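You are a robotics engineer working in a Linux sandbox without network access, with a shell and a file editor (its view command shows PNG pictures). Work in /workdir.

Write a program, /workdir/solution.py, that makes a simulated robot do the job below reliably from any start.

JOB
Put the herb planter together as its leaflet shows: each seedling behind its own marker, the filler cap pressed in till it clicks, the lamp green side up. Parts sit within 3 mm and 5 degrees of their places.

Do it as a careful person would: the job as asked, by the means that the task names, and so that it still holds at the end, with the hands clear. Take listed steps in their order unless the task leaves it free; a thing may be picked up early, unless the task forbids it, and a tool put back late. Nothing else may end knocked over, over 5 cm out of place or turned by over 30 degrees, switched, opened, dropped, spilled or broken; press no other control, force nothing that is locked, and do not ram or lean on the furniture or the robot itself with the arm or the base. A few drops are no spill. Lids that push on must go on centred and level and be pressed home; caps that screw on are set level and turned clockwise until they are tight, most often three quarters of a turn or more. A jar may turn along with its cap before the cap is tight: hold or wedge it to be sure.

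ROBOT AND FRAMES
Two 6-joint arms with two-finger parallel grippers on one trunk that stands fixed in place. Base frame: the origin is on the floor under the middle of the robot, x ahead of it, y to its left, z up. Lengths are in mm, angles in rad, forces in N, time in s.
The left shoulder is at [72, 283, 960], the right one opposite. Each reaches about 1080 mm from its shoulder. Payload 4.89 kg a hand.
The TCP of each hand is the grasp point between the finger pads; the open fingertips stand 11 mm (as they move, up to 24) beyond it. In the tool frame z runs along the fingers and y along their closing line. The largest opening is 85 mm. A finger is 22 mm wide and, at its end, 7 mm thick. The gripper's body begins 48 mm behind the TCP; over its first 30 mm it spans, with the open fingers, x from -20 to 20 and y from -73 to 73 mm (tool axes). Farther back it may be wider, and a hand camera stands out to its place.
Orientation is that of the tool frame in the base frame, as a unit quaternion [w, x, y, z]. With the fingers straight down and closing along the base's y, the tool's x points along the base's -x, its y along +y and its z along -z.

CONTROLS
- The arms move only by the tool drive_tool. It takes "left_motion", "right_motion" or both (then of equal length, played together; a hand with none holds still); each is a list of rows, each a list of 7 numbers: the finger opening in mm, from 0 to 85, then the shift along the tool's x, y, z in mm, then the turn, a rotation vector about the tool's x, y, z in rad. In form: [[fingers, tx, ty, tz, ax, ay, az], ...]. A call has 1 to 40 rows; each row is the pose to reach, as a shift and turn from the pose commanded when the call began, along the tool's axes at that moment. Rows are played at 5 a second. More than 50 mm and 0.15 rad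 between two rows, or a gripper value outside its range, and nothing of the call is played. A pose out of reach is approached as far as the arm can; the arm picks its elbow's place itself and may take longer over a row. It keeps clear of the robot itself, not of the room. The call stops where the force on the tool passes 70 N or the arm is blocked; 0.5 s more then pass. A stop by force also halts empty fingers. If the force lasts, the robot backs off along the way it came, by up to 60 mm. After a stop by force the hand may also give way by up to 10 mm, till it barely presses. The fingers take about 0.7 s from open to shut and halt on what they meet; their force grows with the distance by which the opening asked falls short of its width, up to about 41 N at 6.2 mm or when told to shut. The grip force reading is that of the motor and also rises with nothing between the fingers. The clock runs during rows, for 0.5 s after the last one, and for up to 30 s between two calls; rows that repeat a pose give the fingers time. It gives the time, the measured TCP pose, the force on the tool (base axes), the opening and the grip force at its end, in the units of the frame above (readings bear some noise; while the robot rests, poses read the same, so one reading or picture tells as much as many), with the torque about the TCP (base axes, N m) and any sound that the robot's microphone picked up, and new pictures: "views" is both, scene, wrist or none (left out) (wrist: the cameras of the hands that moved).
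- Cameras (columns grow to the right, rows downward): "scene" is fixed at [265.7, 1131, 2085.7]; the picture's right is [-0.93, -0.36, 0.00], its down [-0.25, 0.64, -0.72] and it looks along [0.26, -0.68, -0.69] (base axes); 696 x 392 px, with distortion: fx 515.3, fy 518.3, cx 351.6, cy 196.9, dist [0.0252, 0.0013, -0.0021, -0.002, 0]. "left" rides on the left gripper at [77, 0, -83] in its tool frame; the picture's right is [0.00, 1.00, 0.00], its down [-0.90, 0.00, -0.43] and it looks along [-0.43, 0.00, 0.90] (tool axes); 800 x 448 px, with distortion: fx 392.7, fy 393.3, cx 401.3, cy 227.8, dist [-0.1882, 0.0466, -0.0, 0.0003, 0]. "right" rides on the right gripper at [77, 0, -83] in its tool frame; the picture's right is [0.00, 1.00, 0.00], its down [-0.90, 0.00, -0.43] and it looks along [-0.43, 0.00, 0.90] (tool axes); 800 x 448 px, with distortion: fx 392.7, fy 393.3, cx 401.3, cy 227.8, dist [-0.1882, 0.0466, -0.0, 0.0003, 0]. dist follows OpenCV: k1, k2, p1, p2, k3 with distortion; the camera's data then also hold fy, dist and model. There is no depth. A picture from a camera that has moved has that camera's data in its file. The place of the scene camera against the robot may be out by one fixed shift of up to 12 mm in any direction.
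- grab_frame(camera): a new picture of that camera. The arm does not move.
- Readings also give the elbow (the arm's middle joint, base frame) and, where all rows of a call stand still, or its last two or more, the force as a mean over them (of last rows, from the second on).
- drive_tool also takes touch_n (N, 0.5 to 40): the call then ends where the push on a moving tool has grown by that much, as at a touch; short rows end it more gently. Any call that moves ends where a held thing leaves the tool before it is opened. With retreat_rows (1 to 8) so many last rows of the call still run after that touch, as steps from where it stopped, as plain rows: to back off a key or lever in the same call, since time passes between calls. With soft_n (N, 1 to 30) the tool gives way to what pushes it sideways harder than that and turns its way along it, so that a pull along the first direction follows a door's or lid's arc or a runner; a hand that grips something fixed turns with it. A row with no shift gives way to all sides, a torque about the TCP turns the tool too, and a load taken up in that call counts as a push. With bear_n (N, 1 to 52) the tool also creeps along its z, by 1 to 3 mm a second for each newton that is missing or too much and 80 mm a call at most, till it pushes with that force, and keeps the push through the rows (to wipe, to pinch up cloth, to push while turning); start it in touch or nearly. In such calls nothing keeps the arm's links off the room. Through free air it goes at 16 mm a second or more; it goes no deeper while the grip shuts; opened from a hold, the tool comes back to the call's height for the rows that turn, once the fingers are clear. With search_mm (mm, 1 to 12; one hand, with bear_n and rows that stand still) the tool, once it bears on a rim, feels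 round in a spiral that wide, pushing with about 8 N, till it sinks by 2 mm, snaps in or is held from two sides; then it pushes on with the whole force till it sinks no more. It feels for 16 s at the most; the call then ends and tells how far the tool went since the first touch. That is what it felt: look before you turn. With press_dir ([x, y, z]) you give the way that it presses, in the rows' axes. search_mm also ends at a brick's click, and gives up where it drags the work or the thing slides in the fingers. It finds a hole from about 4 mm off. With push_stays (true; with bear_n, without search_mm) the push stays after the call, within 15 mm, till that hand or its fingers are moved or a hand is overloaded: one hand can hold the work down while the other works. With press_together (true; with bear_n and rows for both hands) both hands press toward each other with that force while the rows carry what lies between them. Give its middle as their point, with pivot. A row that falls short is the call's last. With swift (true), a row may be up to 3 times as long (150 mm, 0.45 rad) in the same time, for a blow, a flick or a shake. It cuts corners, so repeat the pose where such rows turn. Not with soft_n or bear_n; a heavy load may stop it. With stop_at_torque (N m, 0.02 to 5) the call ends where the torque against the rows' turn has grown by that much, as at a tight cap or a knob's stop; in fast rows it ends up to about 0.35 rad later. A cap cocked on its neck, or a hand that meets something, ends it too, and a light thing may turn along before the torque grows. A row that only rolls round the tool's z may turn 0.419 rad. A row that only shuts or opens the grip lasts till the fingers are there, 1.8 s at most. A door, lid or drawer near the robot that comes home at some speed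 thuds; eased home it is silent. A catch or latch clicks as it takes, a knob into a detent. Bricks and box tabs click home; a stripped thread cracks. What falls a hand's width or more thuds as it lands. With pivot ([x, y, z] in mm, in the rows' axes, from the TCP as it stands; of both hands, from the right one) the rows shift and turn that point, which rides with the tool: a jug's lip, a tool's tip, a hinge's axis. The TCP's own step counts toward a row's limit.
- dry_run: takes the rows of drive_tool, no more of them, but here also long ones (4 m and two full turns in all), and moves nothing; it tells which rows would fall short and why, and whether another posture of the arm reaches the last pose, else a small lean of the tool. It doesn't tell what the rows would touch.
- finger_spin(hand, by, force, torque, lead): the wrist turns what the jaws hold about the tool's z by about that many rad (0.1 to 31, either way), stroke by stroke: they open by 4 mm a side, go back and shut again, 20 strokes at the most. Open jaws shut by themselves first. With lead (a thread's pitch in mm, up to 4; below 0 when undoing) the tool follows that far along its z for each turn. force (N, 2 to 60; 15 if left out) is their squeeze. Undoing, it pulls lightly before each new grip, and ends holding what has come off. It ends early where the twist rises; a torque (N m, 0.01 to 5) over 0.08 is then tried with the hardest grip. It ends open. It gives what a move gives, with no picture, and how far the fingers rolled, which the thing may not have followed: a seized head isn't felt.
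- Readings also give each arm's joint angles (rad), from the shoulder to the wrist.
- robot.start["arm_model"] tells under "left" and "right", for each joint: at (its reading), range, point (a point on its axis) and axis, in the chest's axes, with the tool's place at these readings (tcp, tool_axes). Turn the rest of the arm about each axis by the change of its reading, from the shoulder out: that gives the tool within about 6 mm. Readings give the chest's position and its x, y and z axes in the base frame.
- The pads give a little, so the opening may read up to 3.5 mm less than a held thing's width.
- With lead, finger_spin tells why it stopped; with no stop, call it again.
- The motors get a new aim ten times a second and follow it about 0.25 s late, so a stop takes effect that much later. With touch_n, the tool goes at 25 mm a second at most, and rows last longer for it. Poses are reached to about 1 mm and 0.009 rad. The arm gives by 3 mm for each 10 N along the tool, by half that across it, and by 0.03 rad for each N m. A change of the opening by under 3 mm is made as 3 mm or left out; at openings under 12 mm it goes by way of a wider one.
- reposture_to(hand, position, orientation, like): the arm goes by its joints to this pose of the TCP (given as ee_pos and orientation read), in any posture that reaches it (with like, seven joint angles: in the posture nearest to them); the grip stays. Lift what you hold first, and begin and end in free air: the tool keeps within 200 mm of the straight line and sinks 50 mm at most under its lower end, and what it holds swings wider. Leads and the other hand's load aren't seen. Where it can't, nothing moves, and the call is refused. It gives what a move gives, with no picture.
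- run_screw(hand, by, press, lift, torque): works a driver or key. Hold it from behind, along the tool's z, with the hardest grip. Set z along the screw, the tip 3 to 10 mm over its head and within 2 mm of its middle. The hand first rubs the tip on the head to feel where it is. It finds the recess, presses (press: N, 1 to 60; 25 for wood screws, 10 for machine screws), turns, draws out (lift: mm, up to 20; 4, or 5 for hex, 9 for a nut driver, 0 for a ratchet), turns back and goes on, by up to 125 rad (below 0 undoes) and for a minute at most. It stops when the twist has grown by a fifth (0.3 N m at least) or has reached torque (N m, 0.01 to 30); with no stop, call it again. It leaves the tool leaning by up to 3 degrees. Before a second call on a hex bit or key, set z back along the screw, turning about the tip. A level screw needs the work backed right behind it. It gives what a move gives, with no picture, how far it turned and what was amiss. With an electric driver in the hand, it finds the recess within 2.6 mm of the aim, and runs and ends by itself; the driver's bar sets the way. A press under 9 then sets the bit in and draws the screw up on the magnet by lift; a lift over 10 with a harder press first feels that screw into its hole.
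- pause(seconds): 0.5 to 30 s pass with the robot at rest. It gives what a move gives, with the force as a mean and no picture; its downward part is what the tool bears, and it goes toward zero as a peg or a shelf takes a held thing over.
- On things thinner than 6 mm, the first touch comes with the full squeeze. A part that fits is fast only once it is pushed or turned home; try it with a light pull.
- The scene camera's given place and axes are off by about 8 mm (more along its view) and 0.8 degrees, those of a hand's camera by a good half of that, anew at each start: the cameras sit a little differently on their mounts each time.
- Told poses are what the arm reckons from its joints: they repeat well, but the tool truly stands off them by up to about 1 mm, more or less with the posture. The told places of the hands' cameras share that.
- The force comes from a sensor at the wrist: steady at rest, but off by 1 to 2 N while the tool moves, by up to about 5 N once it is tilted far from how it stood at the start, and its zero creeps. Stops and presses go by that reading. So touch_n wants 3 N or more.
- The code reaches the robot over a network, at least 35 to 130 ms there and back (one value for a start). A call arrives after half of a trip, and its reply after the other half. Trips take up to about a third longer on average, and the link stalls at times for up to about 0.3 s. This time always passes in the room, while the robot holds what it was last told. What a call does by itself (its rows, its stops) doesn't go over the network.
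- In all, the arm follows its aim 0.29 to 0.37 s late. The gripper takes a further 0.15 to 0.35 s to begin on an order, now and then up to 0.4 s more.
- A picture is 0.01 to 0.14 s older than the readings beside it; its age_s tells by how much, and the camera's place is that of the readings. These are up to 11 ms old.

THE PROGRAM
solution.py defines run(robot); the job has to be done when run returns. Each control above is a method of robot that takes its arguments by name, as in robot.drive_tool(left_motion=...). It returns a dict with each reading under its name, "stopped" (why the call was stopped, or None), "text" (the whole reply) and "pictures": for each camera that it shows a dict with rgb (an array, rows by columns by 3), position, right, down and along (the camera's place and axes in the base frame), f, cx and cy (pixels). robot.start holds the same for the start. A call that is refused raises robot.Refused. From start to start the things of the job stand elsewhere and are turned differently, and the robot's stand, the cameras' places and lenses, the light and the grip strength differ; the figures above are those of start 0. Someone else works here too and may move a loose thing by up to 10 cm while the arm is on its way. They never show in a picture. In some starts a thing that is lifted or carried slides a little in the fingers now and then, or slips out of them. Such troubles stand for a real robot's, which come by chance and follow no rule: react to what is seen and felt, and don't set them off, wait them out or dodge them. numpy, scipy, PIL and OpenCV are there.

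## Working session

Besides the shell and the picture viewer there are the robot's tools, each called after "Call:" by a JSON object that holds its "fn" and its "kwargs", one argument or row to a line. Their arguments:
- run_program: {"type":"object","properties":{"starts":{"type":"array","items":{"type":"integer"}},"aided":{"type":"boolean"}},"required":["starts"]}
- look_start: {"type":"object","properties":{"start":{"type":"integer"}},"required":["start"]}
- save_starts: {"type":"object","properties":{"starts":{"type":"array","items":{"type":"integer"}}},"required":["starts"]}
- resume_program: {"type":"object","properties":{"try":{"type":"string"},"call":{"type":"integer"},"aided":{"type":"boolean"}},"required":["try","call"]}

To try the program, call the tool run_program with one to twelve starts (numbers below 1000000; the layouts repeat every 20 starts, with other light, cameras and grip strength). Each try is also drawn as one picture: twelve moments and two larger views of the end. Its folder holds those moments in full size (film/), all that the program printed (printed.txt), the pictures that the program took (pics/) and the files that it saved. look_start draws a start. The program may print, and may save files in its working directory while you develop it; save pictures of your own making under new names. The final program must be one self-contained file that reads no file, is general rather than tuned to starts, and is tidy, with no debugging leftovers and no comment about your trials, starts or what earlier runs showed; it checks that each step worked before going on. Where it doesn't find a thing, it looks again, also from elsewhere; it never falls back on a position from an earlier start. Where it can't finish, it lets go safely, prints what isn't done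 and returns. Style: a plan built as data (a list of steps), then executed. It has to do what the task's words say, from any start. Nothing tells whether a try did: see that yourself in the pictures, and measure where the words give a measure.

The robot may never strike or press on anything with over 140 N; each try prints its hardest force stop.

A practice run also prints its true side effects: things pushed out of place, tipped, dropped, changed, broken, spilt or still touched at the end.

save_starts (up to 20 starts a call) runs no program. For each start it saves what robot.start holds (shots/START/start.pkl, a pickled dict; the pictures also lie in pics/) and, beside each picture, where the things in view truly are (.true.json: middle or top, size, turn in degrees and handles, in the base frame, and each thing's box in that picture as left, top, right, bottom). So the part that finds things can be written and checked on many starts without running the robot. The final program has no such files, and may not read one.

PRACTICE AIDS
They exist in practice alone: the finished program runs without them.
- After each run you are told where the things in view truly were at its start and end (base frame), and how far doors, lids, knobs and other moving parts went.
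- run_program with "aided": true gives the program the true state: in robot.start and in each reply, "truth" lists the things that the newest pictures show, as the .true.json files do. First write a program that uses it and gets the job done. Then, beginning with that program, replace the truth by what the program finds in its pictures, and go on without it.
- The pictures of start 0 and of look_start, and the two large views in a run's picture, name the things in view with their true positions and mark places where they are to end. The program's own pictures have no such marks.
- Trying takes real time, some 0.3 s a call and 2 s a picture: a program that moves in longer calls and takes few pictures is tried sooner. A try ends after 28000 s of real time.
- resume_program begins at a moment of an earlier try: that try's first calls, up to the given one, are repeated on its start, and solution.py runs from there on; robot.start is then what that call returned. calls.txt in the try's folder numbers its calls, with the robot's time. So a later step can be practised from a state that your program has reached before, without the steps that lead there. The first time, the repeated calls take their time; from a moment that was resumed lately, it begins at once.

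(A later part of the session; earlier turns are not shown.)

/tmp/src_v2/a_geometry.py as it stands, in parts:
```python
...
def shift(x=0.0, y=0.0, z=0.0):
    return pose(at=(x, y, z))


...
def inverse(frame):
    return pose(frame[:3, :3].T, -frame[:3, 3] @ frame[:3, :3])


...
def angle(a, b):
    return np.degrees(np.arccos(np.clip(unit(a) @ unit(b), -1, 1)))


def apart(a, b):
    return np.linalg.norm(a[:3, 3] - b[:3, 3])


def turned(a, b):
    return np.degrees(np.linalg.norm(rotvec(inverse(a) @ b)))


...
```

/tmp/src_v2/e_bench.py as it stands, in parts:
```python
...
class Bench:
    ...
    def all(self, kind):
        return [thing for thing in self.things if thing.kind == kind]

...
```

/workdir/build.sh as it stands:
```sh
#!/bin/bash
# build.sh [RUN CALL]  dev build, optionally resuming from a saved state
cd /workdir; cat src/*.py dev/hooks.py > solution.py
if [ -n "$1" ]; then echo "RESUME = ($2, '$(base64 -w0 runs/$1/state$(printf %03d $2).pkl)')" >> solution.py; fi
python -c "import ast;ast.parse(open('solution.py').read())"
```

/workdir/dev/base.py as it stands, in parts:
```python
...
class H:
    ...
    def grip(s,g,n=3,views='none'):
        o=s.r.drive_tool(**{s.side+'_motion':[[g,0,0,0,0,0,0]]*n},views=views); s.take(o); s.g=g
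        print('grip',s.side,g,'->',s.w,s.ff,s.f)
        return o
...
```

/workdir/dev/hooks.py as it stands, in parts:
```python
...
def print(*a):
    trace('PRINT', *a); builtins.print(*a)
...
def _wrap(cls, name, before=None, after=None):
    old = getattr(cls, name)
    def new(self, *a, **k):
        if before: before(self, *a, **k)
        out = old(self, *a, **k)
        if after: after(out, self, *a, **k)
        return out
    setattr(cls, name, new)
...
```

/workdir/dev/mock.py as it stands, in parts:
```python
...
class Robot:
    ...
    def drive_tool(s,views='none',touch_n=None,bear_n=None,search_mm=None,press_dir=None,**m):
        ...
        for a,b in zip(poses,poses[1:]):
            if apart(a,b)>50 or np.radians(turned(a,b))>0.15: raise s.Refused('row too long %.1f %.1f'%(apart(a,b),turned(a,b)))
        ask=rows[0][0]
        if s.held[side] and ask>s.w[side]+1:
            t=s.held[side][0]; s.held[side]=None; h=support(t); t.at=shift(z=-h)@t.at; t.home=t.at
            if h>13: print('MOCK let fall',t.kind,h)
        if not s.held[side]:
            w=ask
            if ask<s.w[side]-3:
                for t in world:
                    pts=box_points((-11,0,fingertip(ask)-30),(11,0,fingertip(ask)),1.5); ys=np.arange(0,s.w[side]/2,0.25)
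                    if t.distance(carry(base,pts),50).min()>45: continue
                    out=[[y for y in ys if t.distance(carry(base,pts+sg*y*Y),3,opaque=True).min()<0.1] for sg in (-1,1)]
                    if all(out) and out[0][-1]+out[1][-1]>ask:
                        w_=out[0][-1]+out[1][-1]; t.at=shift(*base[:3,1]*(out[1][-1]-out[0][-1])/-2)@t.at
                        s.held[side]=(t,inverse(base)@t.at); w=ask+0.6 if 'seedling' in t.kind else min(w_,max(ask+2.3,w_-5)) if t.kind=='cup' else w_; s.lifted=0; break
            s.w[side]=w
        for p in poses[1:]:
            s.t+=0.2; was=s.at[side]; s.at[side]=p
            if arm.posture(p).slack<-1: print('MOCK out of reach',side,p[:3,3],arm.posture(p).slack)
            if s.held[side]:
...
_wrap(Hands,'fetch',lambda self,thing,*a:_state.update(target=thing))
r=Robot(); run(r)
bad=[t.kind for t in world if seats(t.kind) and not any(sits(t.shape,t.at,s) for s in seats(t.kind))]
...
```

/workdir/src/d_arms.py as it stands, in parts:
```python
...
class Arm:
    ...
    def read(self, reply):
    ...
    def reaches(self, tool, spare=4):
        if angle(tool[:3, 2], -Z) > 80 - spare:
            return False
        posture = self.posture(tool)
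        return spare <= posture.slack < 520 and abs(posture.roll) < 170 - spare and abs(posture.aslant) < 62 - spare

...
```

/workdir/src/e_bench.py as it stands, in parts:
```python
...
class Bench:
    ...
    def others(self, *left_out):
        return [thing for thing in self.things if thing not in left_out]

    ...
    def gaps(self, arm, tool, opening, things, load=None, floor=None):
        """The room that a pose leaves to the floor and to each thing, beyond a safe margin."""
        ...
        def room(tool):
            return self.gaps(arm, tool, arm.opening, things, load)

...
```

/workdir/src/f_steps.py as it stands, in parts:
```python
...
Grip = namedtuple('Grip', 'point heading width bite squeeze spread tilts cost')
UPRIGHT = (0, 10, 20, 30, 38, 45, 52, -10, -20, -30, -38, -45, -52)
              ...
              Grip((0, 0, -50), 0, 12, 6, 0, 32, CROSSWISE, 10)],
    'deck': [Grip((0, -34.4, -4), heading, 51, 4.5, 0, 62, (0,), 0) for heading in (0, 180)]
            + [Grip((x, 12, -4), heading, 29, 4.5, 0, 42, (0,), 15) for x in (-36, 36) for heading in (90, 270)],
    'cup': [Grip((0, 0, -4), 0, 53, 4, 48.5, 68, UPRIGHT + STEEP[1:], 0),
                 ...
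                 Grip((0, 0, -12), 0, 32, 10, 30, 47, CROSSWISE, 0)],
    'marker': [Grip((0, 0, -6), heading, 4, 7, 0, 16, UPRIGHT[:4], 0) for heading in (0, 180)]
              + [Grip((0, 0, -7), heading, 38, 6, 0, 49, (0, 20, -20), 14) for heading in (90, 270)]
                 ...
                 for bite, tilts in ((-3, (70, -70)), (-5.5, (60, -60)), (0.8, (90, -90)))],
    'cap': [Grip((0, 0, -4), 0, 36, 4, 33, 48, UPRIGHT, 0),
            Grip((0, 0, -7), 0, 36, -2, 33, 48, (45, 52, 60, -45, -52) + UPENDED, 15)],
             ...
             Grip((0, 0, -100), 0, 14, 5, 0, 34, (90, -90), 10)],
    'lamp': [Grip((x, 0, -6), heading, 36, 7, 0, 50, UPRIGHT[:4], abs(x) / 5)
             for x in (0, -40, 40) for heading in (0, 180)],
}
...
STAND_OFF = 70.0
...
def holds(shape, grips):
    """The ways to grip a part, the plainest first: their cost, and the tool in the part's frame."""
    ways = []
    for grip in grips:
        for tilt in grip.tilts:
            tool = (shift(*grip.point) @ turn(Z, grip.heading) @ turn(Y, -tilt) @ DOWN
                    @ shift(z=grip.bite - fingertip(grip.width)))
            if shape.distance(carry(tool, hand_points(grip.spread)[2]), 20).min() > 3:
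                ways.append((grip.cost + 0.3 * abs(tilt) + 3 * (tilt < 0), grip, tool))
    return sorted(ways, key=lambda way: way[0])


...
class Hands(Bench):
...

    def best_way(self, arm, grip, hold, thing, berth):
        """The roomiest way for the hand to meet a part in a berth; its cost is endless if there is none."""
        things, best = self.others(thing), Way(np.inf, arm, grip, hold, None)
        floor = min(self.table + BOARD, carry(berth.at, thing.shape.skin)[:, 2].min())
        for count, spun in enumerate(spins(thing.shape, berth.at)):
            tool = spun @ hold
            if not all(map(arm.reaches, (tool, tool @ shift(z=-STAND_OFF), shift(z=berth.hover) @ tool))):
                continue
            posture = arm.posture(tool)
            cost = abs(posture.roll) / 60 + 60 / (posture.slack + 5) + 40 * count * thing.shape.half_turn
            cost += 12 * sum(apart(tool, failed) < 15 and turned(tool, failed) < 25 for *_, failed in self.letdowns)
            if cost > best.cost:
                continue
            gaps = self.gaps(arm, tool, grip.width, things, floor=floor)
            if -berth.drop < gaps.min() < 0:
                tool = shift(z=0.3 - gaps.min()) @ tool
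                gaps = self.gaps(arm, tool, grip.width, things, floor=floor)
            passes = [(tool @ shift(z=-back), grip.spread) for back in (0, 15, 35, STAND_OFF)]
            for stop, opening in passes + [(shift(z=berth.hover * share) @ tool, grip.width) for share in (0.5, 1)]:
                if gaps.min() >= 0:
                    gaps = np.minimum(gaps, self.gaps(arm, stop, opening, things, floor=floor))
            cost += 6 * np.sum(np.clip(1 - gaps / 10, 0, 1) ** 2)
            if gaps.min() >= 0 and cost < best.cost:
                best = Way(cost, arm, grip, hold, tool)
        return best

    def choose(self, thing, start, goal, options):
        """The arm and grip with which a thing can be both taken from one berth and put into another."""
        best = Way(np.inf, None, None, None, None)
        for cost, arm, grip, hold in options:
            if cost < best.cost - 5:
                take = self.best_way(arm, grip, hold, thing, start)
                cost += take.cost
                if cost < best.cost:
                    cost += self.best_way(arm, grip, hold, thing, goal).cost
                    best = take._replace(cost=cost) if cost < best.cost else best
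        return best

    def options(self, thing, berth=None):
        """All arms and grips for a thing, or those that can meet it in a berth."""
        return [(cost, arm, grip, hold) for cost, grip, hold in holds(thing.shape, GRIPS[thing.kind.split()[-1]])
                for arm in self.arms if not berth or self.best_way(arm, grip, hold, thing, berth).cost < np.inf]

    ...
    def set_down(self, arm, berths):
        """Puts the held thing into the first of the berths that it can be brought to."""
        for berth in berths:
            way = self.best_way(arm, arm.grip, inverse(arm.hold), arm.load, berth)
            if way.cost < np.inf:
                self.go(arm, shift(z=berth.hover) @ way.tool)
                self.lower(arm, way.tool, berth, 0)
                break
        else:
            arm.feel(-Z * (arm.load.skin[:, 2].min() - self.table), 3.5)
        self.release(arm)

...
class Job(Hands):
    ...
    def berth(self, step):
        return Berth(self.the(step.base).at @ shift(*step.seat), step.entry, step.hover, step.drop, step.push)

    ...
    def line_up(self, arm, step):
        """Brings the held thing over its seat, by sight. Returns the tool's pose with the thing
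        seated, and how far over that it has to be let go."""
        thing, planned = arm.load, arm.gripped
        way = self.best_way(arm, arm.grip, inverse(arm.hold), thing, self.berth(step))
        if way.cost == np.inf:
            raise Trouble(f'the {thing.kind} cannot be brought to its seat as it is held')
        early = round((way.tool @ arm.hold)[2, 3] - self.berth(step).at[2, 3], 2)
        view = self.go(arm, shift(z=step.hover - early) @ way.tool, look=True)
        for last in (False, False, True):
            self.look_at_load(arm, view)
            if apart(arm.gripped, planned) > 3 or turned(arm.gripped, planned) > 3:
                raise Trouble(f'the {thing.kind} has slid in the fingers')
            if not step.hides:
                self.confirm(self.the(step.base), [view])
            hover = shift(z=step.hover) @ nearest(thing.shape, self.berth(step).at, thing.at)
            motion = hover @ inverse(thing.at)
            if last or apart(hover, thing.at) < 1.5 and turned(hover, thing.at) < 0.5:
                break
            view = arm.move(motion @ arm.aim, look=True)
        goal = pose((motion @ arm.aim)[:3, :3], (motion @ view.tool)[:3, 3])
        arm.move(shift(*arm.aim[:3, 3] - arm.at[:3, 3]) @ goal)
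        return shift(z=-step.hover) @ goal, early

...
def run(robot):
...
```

```bash
cd /workdir; python - <<'E'
p='dev/mock.py'; s=open(p).read()
s=s.replace("""                    out=[[y for""","""                    if t.kind=='deck' and arm.grip.width in (51,29): s.held[side]=(t,inverse(base)@t.at); w=arm.grip.width; s.lifted=0; break
                    out=[[y for""")
open(p,'w').write(s)
E
export OMP_NUM_THREADS=1 OPENBLAS_NUM_THREADS=1; (python dev/mock.py 6 & python dev/mock.py 0; wait) | cut -c1-250 | uniq | tail -16; grep "FETCH\|LOWER\|DETOUR\|PRINT" /tmp/mock_0.txt | cut -c1-150 | head -40
```

```text
The planter is done.
== ['6'] ok [] robot 593 s cpu 27 s calls 260 views 98
The planter is done.
== ['0'] ok [] robot 650 s cpu 53 s calls 277 views 105
   2.3   67 FETCH float [ 820.2  -420.1   864.05] right cost 2.6 ((0, 0, -16), 0, 12, 10) tilt 0 slack 153 roll -35
   3.9  100 LOWERED float left 0.2 early 0.0 side [-0.05 -0.09] tool [ 0.  0. -1.] roll 1
   4.5  119 FETCH deck [ 790.2  -254.86  779.89] right cost 8.2 ((0, -34.4, -4), 0, 51, 4.5) tilt 0 slack 183 roll 0
   5.2  148 LOWERED deck left -0.2 early 0.0 side [0.06 0.08] tool [ 0. -0. -1.] roll -112
   6.4  151 FETCH cup [674.9  279.98 813.12] left cost 7.9 ((0, 0, -4), 0, 53, 4) tilt 0 slack 290 roll -44
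   7.6  185 LOWERED cup left -0.0 early 0.0 side [0.02 0.01] tool [-0.  0. -1.] roll -5
   8.2  188 FETCH cup [750.22 279.81 813.23] left cost 7.2 ((0, 0, -4), 0, 53, 4) tilt 0 slack 216 roll -44
   9.1  213 LOWERED cup left -0.1 early 0.0 side [-0.03  0.08] tool [-0.  0. -1.] roll -25
  33.0  216 DETOUR cup 41.79945006114749 (array([652.2 , -23.16, 779.46]), array([-0.49, -0.84,  0.22]))
  33.0  216 FETCH cup [967.03 277.2  779.63] left cost 41.8 ((0, 0, -7), 0, 53, 10) tilt 77 slack 19 roll -7
  33.9  244 LOWERED cup left -0.0 early 0.0 side [0.01 0.01] tool [ 0.22 -0.12 -0.97] roll -91
  35.7  261 FETCH cup [652.39 -23.22 779.2 ] left cost 14.1 ((0, 0, -4), 0, 53, 4) tilt 20 slack 129 roll -68
  37.2  303 LOWERED cup left 0.0 early 2.9 side [0.05 0.  ] tool [ 0.24 -0.24 -0.94] roll -31
  37.9  306 FETCH sage seedling [674.92 205.   825.78] left cost 3.1 ((0, 0, -6), 0, 32, 6) tilt 0 slack 266 roll 7
  38.7  331 LOWERED sage seedling left -0.1 early 0.0 side [-0.04 -0.  ] tool [ 0.  0. -1.] roll 1
  39.1  334 FETCH dill seedling [749.95 205.22 826.29] left cost 3.9 ((0, 0, -6), 0, 32, 6) tilt 0 slack 195 roll 7
  40.0  359 LOWERED dill seedling left 0.2 early 0.0 side [ 0.03 -0.08] tool [-0.  0. -1.] roll -25
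  40.4  361 FETCH mint seedling [825.27 205.2  826.05] left cost 5.4 ((0, 0, -6), 0, 32, 6) tilt 0 slack 123 roll 6
  41.3  388 LOWERED mint seedling left 0.5 early 0.0 side [0.02 0.05] tool [-0.  0. -1.] roll -20
  41.6  391 FETCH sage marker [674.82 360.   810.1 ] left cost 17.5 ((0, 0, -7), 90, 38, 6) tilt 0 slack 304 roll -7
  42.3  415 LOWERED sage marker left -0.1 early 0.0 side [ 0.03 -0.04] tool [-0.  0. -1.] roll 17
  42.6  418 FETCH dill marker [749.81 360.06 810.06] left cost 15.3 ((0, 0, -7), 90, 38, 6) tilt 0 slack 229 roll -6
  43.3  443 LOWERED dill marker left -0.0 early 0.0 side [-0.06  0.03] tool [-0.  0. -1.] roll 22
  43.6  445 FETCH mint marker [825.1  359.82 809.9 ] left cost 15.8 ((0, 0, -7), 90, 38, 6) tilt 0 slack 153 roll -6
  44.6  471 LOWERED mint marker left 0.1 early 0.0 side [-0.05 -0.02] tool [ 0.  0. -1.] roll 26
  44.9  474 FETCH cap [ 905.14 -416.99  776.89] right cost 4.6 ((0, 0, -4), 0, 36, 4) tilt 0 slack 79 roll -66
  46.1  507 LOWERED cap left 0.0 early 0.0 side [0.06 0.01] tool [ 0.  0. -1.] roll 47
  47.8  524 FETCH post [ 664.86 -420.07  957.03] right cost 7.2 ((0, 0, -40), 0, 14, 14) tilt 20 slack 376 roll -2
  49.2  553 LOWERED post left 0.1 early 0.0 side [-0.06 -0.05] tool [ 0.3   0.17 -0.94] roll 2
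  49.4  556 FETCH post [ 734.85 -420.03  956.98] right cost 1.0 ((0, 0, -40), 0, 14, 14) tilt 0 slack 218 roll -4
  50.3  582 LOWERED post left -0.0 early 0.0 side [ 0.01 -0.1 ] tool [ 0. -0. -1.] roll 3
  51.1  600 FETCH lamp [ 790.08 -366.97  786.05] right cost 12.4 ((40, 0, -6), 0, 36, 7) tilt 0 slack 152 roll 6
  52.1  631 LOWERED lamp left 0.0 early 0.0 side [ 0.04 -0.05] tool [-0.  0. -1.] roll -108
  53.0  650 PRINT The planter is done.
```

```bash
cd /workdir; python - <<'E'
p='src/f_steps.py'; s=open(p).read()
s=s.replace('''                ways.append((grip.cost + 0.3 * abs(tilt) + 3 * (tilt < 0), grip, tool))
    return sorted(ways, key=lambda way: way[0])''','''                ways.append((grip.cost + 3 * (tilt < 0), grip, tool))
    return ways''')
s=s.replace('"""The ways to grip a part, the plainest first: their cost, and the tool in the part\'s frame."""','"""The ways to grip a part: their cost, the grip, and the tool in the part\'s frame."""')
s=s.replace('''    def best_way(self, arm, grip, hold, thing, berth):
        """The roomiest way for the hand to meet a part in a berth; its cost is endless if there is none."""''','''    def best_way(self, arm, grip, hold, thing, berth, limit=np.inf):
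        """The easiest way for the hand to meet a part in a berth; its cost is endless if there is none."""''')
s=s.replace('''            tool = spun @ hold
            if not all(map(arm.reaches, (tool, tool @ shift(z=-STAND_OFF), shift(z=berth.hover) @ tool))):
                continue
            posture = arm.posture(tool)
            cost = abs(posture.roll) / 60 + 60 / (posture.slack + 5) + 40 * count * thing.shape.half_turn
            cost += 12 * sum(apart(tool, failed) < 15 and turned(tool, failed) < 25 for *_, failed in self.letdowns)
            if cost > best.cost:
                continue
''','''            tool = spun @ hold
            lean = angle(tool[:3, 2], -Z)
            cost = lean / 10 + (lean / 17) ** 2 + 40 * count * thing.shape.half_turn
            if cost > min(limit, best.cost) or not all(
                    map(arm.reaches, (tool, tool @ shift(z=-STAND_OFF), shift(z=berth.hover) @ tool))):
                continue
            posture = arm.posture(tool)
            cost += abs(posture.roll) / 60 + 60 / (posture.slack + 5)
            cost += 12 * sum(apart(tool, failed) < 15 and turned(tool, failed) < 25 for *_, failed in self.letdowns)
            if cost > min(limit, best.cost):
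                continue
''')
s=s.replace('''            if cost < best.cost - 5:
                take = self.best_way(arm, grip, hold, thing, start)
                cost += take.cost
                if cost < best.cost:
                    cost += self.best_way(arm, grip, hold, thing, goal).cost
                    best = take._replace(cost=cost) if cost < best.cost else best
''','''            take = self.best_way(arm, grip, hold, thing, start, best.cost - cost)
            cost += take.cost
            if cost < best.cost:
                cost += self.best_way(arm, grip, hold, thing, goal, best.cost - cost).cost
                best = take._replace(cost=cost) if cost < best.cost else best
''')
open(p,'w').write(s)
E
cat > /tmp/dbg.py <<'E'
import sys
src=open('/workdir/dev/mock.py').read().replace("r=Robot(); run(r)","""
def dbg(self,thing,start,goal,options):
    if thing.kind==opts['dbg']:
        for cost,arm,grip,hold in options[:int(opts.get('n',16))]:
            a,b=self.best_way(arm,grip,hold,thing,start),self.best_way(arm,grip,hold,thing,goal)
            g=[self.gaps(arm,at@hold,grip.spread,self.others(thing)) for at in (start.at,goal.at)]
            names=['floor']+[t.kind for t in self.others(thing)]
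            builtins.print(arm.side,grip[:4],cost,'%.1f %.1f'%(a.cost,b.cost),[(names[x.argmin()],round(x.min(),1)) for x in g])
        sys.exit()
_wrap(Hands,'choose',dbg)
r=Robot(); run(r)""")
exec(src)
E
export OMP_NUM_THREADS=1 OPENBLAS_NUM_THREADS=1; python /tmp/dbg.py 6 dbg=lamp n=10 & python /tmp/dbg.py 6 dbg="sage marker" n=6; wait
```

```text
right ((0, 0, -6), 0, 4, 7) 0 inf inf [('holder', np.float64(34.5)), ('sage seedling', np.float64(-5.0))]
left ((0, 0, -6), 0, 4, 7) 0 1.8 inf [('holder', np.float64(34.5)), ('sage seedling', np.float64(-5.0))]
right ((0, 0, -6), 0, 4, 7) 0 inf inf [('holder', np.float64(33.7)), ('sage seedling', np.float64(-5.3))]
left ((0, 0, -6), 0, 4, 7) 0 3.2 inf [('holder', np.float64(33.7)), ('sage seedling', np.float64(-5.3))]
right ((0, 0, -6), 0, 4, 7) 0 inf inf [('dill marker', np.float64(29.1)), ('sage seedling', np.float64(-5.8))]
left ((0, 0, -6), 0, 4, 7) 0 5.3 inf [('dill marker', np.float64(29.1)), ('sage seedling', np.float64(-5.8))]
right ((0, 0, -6), 0, 36, 7) 0.0 0.4 inf [('holder', np.float64(10.7)), ('sage seedling', np.float64(70.1))]
left ((0, 0, -6), 0, 36, 7) 0.0 inf inf [('post', np.float64(5.8)), ('sage seedling', np.float64(70.1))]
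right ((0, 0, -6), 0, 36, 7) 0.0 1.7 43.7 [('holder', np.float64(11.6)), ('post', np.float64(56.0))]
left ((0, 0, -6), 0, 36, 7) 0.0 inf 3.7 [('holder', np.float64(11.6)), ('post', np.float64(56.0))]
right ((0, 0, -6), 0, 36, 7) 0.0 3.7 45.4 [('floor', np.float64(12.7)), ('post', np.float64(34.6))]
left ((0, 0, -6), 0, 36, 7) 0.0 inf 5.4 [('floor', np.float64(12.7)), ('post', np.float64(34.6))]
right ((0, 0, -6), 0, 36, 7) 0.0 6.4 48.0 [('floor', np.float64(11.4)), ('post', np.float64(12.9))]
left ((0, 0, -6), 0, 36, 7) 0.0 inf 8.0 [('floor', np.float64(11.4)), ('post', np.float64(12.9))]
right ((0, 0, -6), 180, 36, 7) 0.0 40.4 inf [('holder', np.float64(10.7)), ('sage seedling', np.float64(70.1))]
left ((0, 0, -6), 180, 36, 7) 0.0 inf inf [('post', np.float64(5.8)), ('sage seedling', np.float64(70.1))]
```

```bash
cd /workdir; python - <<'E'
p='src/f_steps.py'; s=open(p).read()
a=s.index("    'marker': [Grip"); b=s.index("    'cap': [Grip")
s=s[:a]+"""    'marker': [Grip((0, 0, -7), heading, 38, bite, 0, 49, tilts, 6 - bite) for heading in (90, 270)
               for bite, tilts in ((6, UPRIGHT), (-3, (70, -70)), (-5, (60, -60)), (0.8, (90, -90)))],
"""+s[b:]
s=s.replace("""    'lamp': [Grip((x, 0, -6), heading, 36, 7, 0, 50, UPRIGHT[:4], abs(x) / 5)
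             for x in (0, -40, 40) for heading in (0, 180)],""","""    'lamp': [Grip((x, 0, -6), heading, 36, 7, 0, 50, UPRIGHT, abs(x) / 3)
             for x in (0, -25, 25, -50, 50) for heading in (0, 180)],""")
open(p,'w').write(s)
E
cat > dev/mocks.sh <<'E'
#!/bin/bash
# mocks.sh "args" "args" ...
export OMP_NUM_THREADS=1 OPENBLAS_NUM_THREADS=1
printf '%s\n' "$@" | xargs -P2 -I{} sh -c 'python /workdir/dev/mock.py {} 2>&1 | grep -v "planter is done" | uniq -c | cut -c1-220 | tail -${N:-12}'
E
chmod +x dev/mocks.sh; dev/mocks.sh 5 3 12 18 11 14 "4 yaw=160" "8 yaw=20" 9 13; grep -h "FETCH \(lamp\|post\|deck\)\|LOWERED lamp" /tmp/mock_{5,3,12}.txt | cut -c1-150;  grep -h "FETCH cup\|DETOUR" /tmp/mock_{3,14,18,4_*,8_*}.txt | grep -v "tilt 0"| cut -c1-150
```

```text
      1 == ['5'] ok [] robot 599 s cpu 31 s calls 262 views 98
      1 == ['3'] ok [] robot 611 s cpu 32 s calls 262 views 98
      1 == ['12'] ok [] robot 590 s cpu 31 s calls 259 views 98
      1 == ['18'] ok [] robot 606 s cpu 31 s calls 261 views 98
      1 == ['11'] ok [] robot 593 s cpu 31 s calls 260 views 98
      1 == ['14'] ok [] robot 612 s cpu 31 s calls 262 views 98
      1   File "src", line 794, in move
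      1   File "hooks", line 58, in new
      1     def __init__(s):
      1               ^^^^^^
      1   File "src", line 778, in drive
      1   File "hooks", line 35, in call
      1     skin=carry(at,t.shape.skin)
      1             ^^^^^^^
      1   File "/workdir/dev/mock.py", line 88, in drive_tool
      1     if t.kind=='deck' and arm.grip.width in (51,29): s.held[side]=(t,inverse(base)@t.at); w=arm.grip.width; s.lifted=0; break
      1                           ^^^^^^^^^^^^^^
      1 AttributeError: 'NoneType' object has no attribute 'width'
      1 == ['4', 'yaw=160'] ok [] robot 603 s cpu 32 s calls 261 views 98
      1 == ['9'] ok [] robot 611 s cpu 32 s calls 262 views 98
      1 == ['13'] ok [] robot 602 s cpu 30 s calls 260 views 98
   4.8  129 FETCH deck [ 790.2  -104.86  779.89] left cost 18.4 ((-36, 12, -4), 90, 29, 4.5) tilt 0 slack 60 roll 118
  25.1  457 FETCH post [ 664.86 -270.07  957.03] left cost 4.9 ((0, 0, -40), 0, 14, 14) tilt 10 slack 29 roll -5
  27.1  497 FETCH post [ 734.85 -270.03  956.98] right cost 3.8 ((0, 0, -40), 0, 14, 14) tilt 10 slack 249 roll -1
  29.2  552 FETCH lamp [ 790.08 -216.97  786.05] left cost 11.9 ((0, 0, -6), 0, 36, 7) tilt 20 slack 18 roll 35
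  30.1  581 LOWERED lamp left 0.0 early 0.0 side [-0.    0.04] tool [-0.   -0.34 -0.94] roll -86
   4.4  119 FETCH deck [ 790.2  -154.86  779.89] right cost 9.0 ((0, -34.4, -4), 0, 51, 4.5) tilt 0 slack 159 roll -7
  25.6  464 FETCH post [ 664.86 -320.07  957.03] left cost 8.7 ((0, 0, -40), 0, 14, 14) tilt 20 slack 35 roll -2
  27.6  505 FETCH post [ 734.85 -320.03  956.98] right cost 1.5 ((0, 0, -40), 0, 14, 14) tilt 0 slack 211 roll 3
  29.5  553 FETCH lamp [ 790.08 -266.97  786.05] right cost 14.2 ((0, 0, -6), 0, 36, 7) tilt 20 slack 83 roll -1
  30.5  585 LOWERED lamp left 0.0 early 0.0 side [-0.06  0.01] tool [-0.    0.34 -0.94] roll -112
   4.3  120 FETCH deck [ 790.2  -304.86  779.89] right cost 8.0 ((0, -34.4, -4), 0, 51, 4.5) tilt 0 slack 190 roll 4
  25.9  463 FETCH post [ 664.86 -470.07  957.03] right cost 4.3 ((0, 0, -40), 0, 14, 14) tilt 10 slack 330 roll 3
  27.4  495 FETCH post [ 734.85 -470.03  956.98] right cost 0.9 ((0, 0, -40), 0, 14, 14) tilt 0 slack 216 roll 1
  29.0  541 FETCH lamp [ 790.08 -416.97  786.05] right cost 3.4 ((0, 0, -6), 0, 36, 7) tilt 0 slack 194 roll 10
  29.9  571 LOWERED lamp left 0.0 early 0.0 side [-0.01 -0.  ] tool [-0.  0. -1.] roll -107
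  12.7  219 FETCH cup [1029.2   410.12  805.04] left cost 14.8 ((0, 0, -4), 0, 53, 4) tilt 20 slack 39 roll -8
  12.6  219 FETCH cup [999.2  474.12 805.04] left cost 11.4 ((0, 0, -4), 0, 53, 4) tilt 10 slack 25 roll 4
  13.2  220 FETCH cup [975.14 -27.99 804.89] right cost 16.9 ((0, 0, -4), 0, 53, 4) tilt 20 slack 11 roll -0
  14.7  220 FETCH cup [916.4  305.38 779.63] left cost 26.7 ((0, 0, -4), 0, 53, 4) tilt 38 slack 49 roll 44
  12.8  219 FETCH cup [935.4  302.02 779.63] left cost 34.3 ((0, 0, -4), 0, 53, 4) tilt 52 slack 31 roll -56
```

```bash
cd /workdir; python - <<'E'
p='src/f_steps.py'; s=open(p).read()
s=s.replace("""    'deck': [Grip((0, -34.4, -4), heading, 51, 4.5, 0, 62, (0,), 0) for heading in (0, 180)]
""","""    'deck': [Grip((0, -34.4, -4), heading, 51, bite, 0, 62, tilts, 0) for heading in (0, 180)
             for bite, tilts in ((4.5, (0,)), (3, (10, -10)))]
""")
open(p,'w').write(s)
p='dev/mock.py'; s=open(p).read()
s=s.replace("if ask<s.w[side]-3:","if ask<s.w[side]-3 and arm.grip:")
open(p,'w').write(s)
E
dev/mocks.sh 5 "8 yaw=20"; grep -h "FETCH \(deck\)" /tmp/mock_5.txt | cut -c1-150; ./build.sh
```

```text
      1 net cup for the sage: the cup cannot be brought to its seat as it is held
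      1 == ['8', 'yaw=20'] ok [] robot 601 s cpu 28 s calls 261 views 99
      1 == ['5'] ok [] robot 605 s cpu 29 s calls 262 views 98
   4.4  129 FETCH deck [ 790.2  -104.86  779.89] left cost 12.1 ((0, -34.4, -4), 0, 51, 3) tilt 10 slack 40 roll 30
```

```bash
cd /workdir; python - <<'E'
p='src/f_steps.py'; s=open(p).read()
s=s.replace("def best_way(self, arm, grip, hold, thing, berth, limit=np.inf):","def best_way(self, arm, grip, hold, thing, berth, limit=np.inf, lax=0):")
s=s.replace("""                    map(arm.reaches, (tool, tool @ shift(z=-STAND_OFF), shift(z=berth.hover) @ tool))):""","""                    arm.reaches(stop, 4 - lax) for stop in (tool, tool @ shift(z=-STAND_OFF), shift(z=berth.hover) @ tool)):""")
s=s.replace("""            gaps = self.gaps(arm, tool, grip.width, things, floor=floor)
            if -berth.drop < gaps.min() < 0:
                tool = shift(z=0.3 - gaps.min()) @ tool
                gaps = self.gaps(arm, tool, grip.width, things, floor=floor)
""","""            gaps = self.gaps(arm, tool, grip.width, things, floor=floor)
            if berth.drop and -berth.drop - lax < gaps.min() < 0:
                tool = shift(z=min(0.3 - gaps.min(), berth.drop)) @ tool
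                gaps = self.gaps(arm, tool, grip.width, things, floor=floor)
""")
s=s.replace("""                if gaps.min() >= 0:
                    gaps = np""","""                if gaps.min() >= -lax:
                    gaps = np""")
s=s.replace("if gaps.min() >= 0 and cost < best.cost:","if gaps.min() >= -lax and cost < best.cost:")
s=s.replace('''    def choose(self, thing, start''','''    def way_in(self, arm, berth):
        """The way to bring the held thing into a berth, if need be with less than the usual room."""
        for lax in (0, 3):
            way = self.best_way(arm, arm.grip, inverse(arm.hold), arm.load, berth, lax=lax)
            if way.cost < np.inf:
                return way
        return None

    def choose(self, thing, start''')
s=s.replace("""            way = self.best_way(arm, arm.grip, inverse(arm.hold), arm.load, berth)
            if way.cost < np.inf:
                self.go""","""            if way := self.way_in(arm, berth):
                self.go""")
s=s.replace("""        way = self.best_way(arm, arm.grip, inverse(arm.hold), thing, self.berth(step))
        if way.cost == np.inf:
""","""        way = self.way_in(arm, self.berth(step))
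        if not way:
""")
open(p,'w').write(s)
E
dev/mocks.sh "8 yaw=20" "0 yaw=120"; ./build.sh
```

```text
      1 == ['8', 'yaw=20'] ok [] robot 602 s cpu 29 s calls 260 views 98
      1 == ['0', 'yaw=120'] ok [] robot 657 s cpu 70 s calls 277 views 105
```

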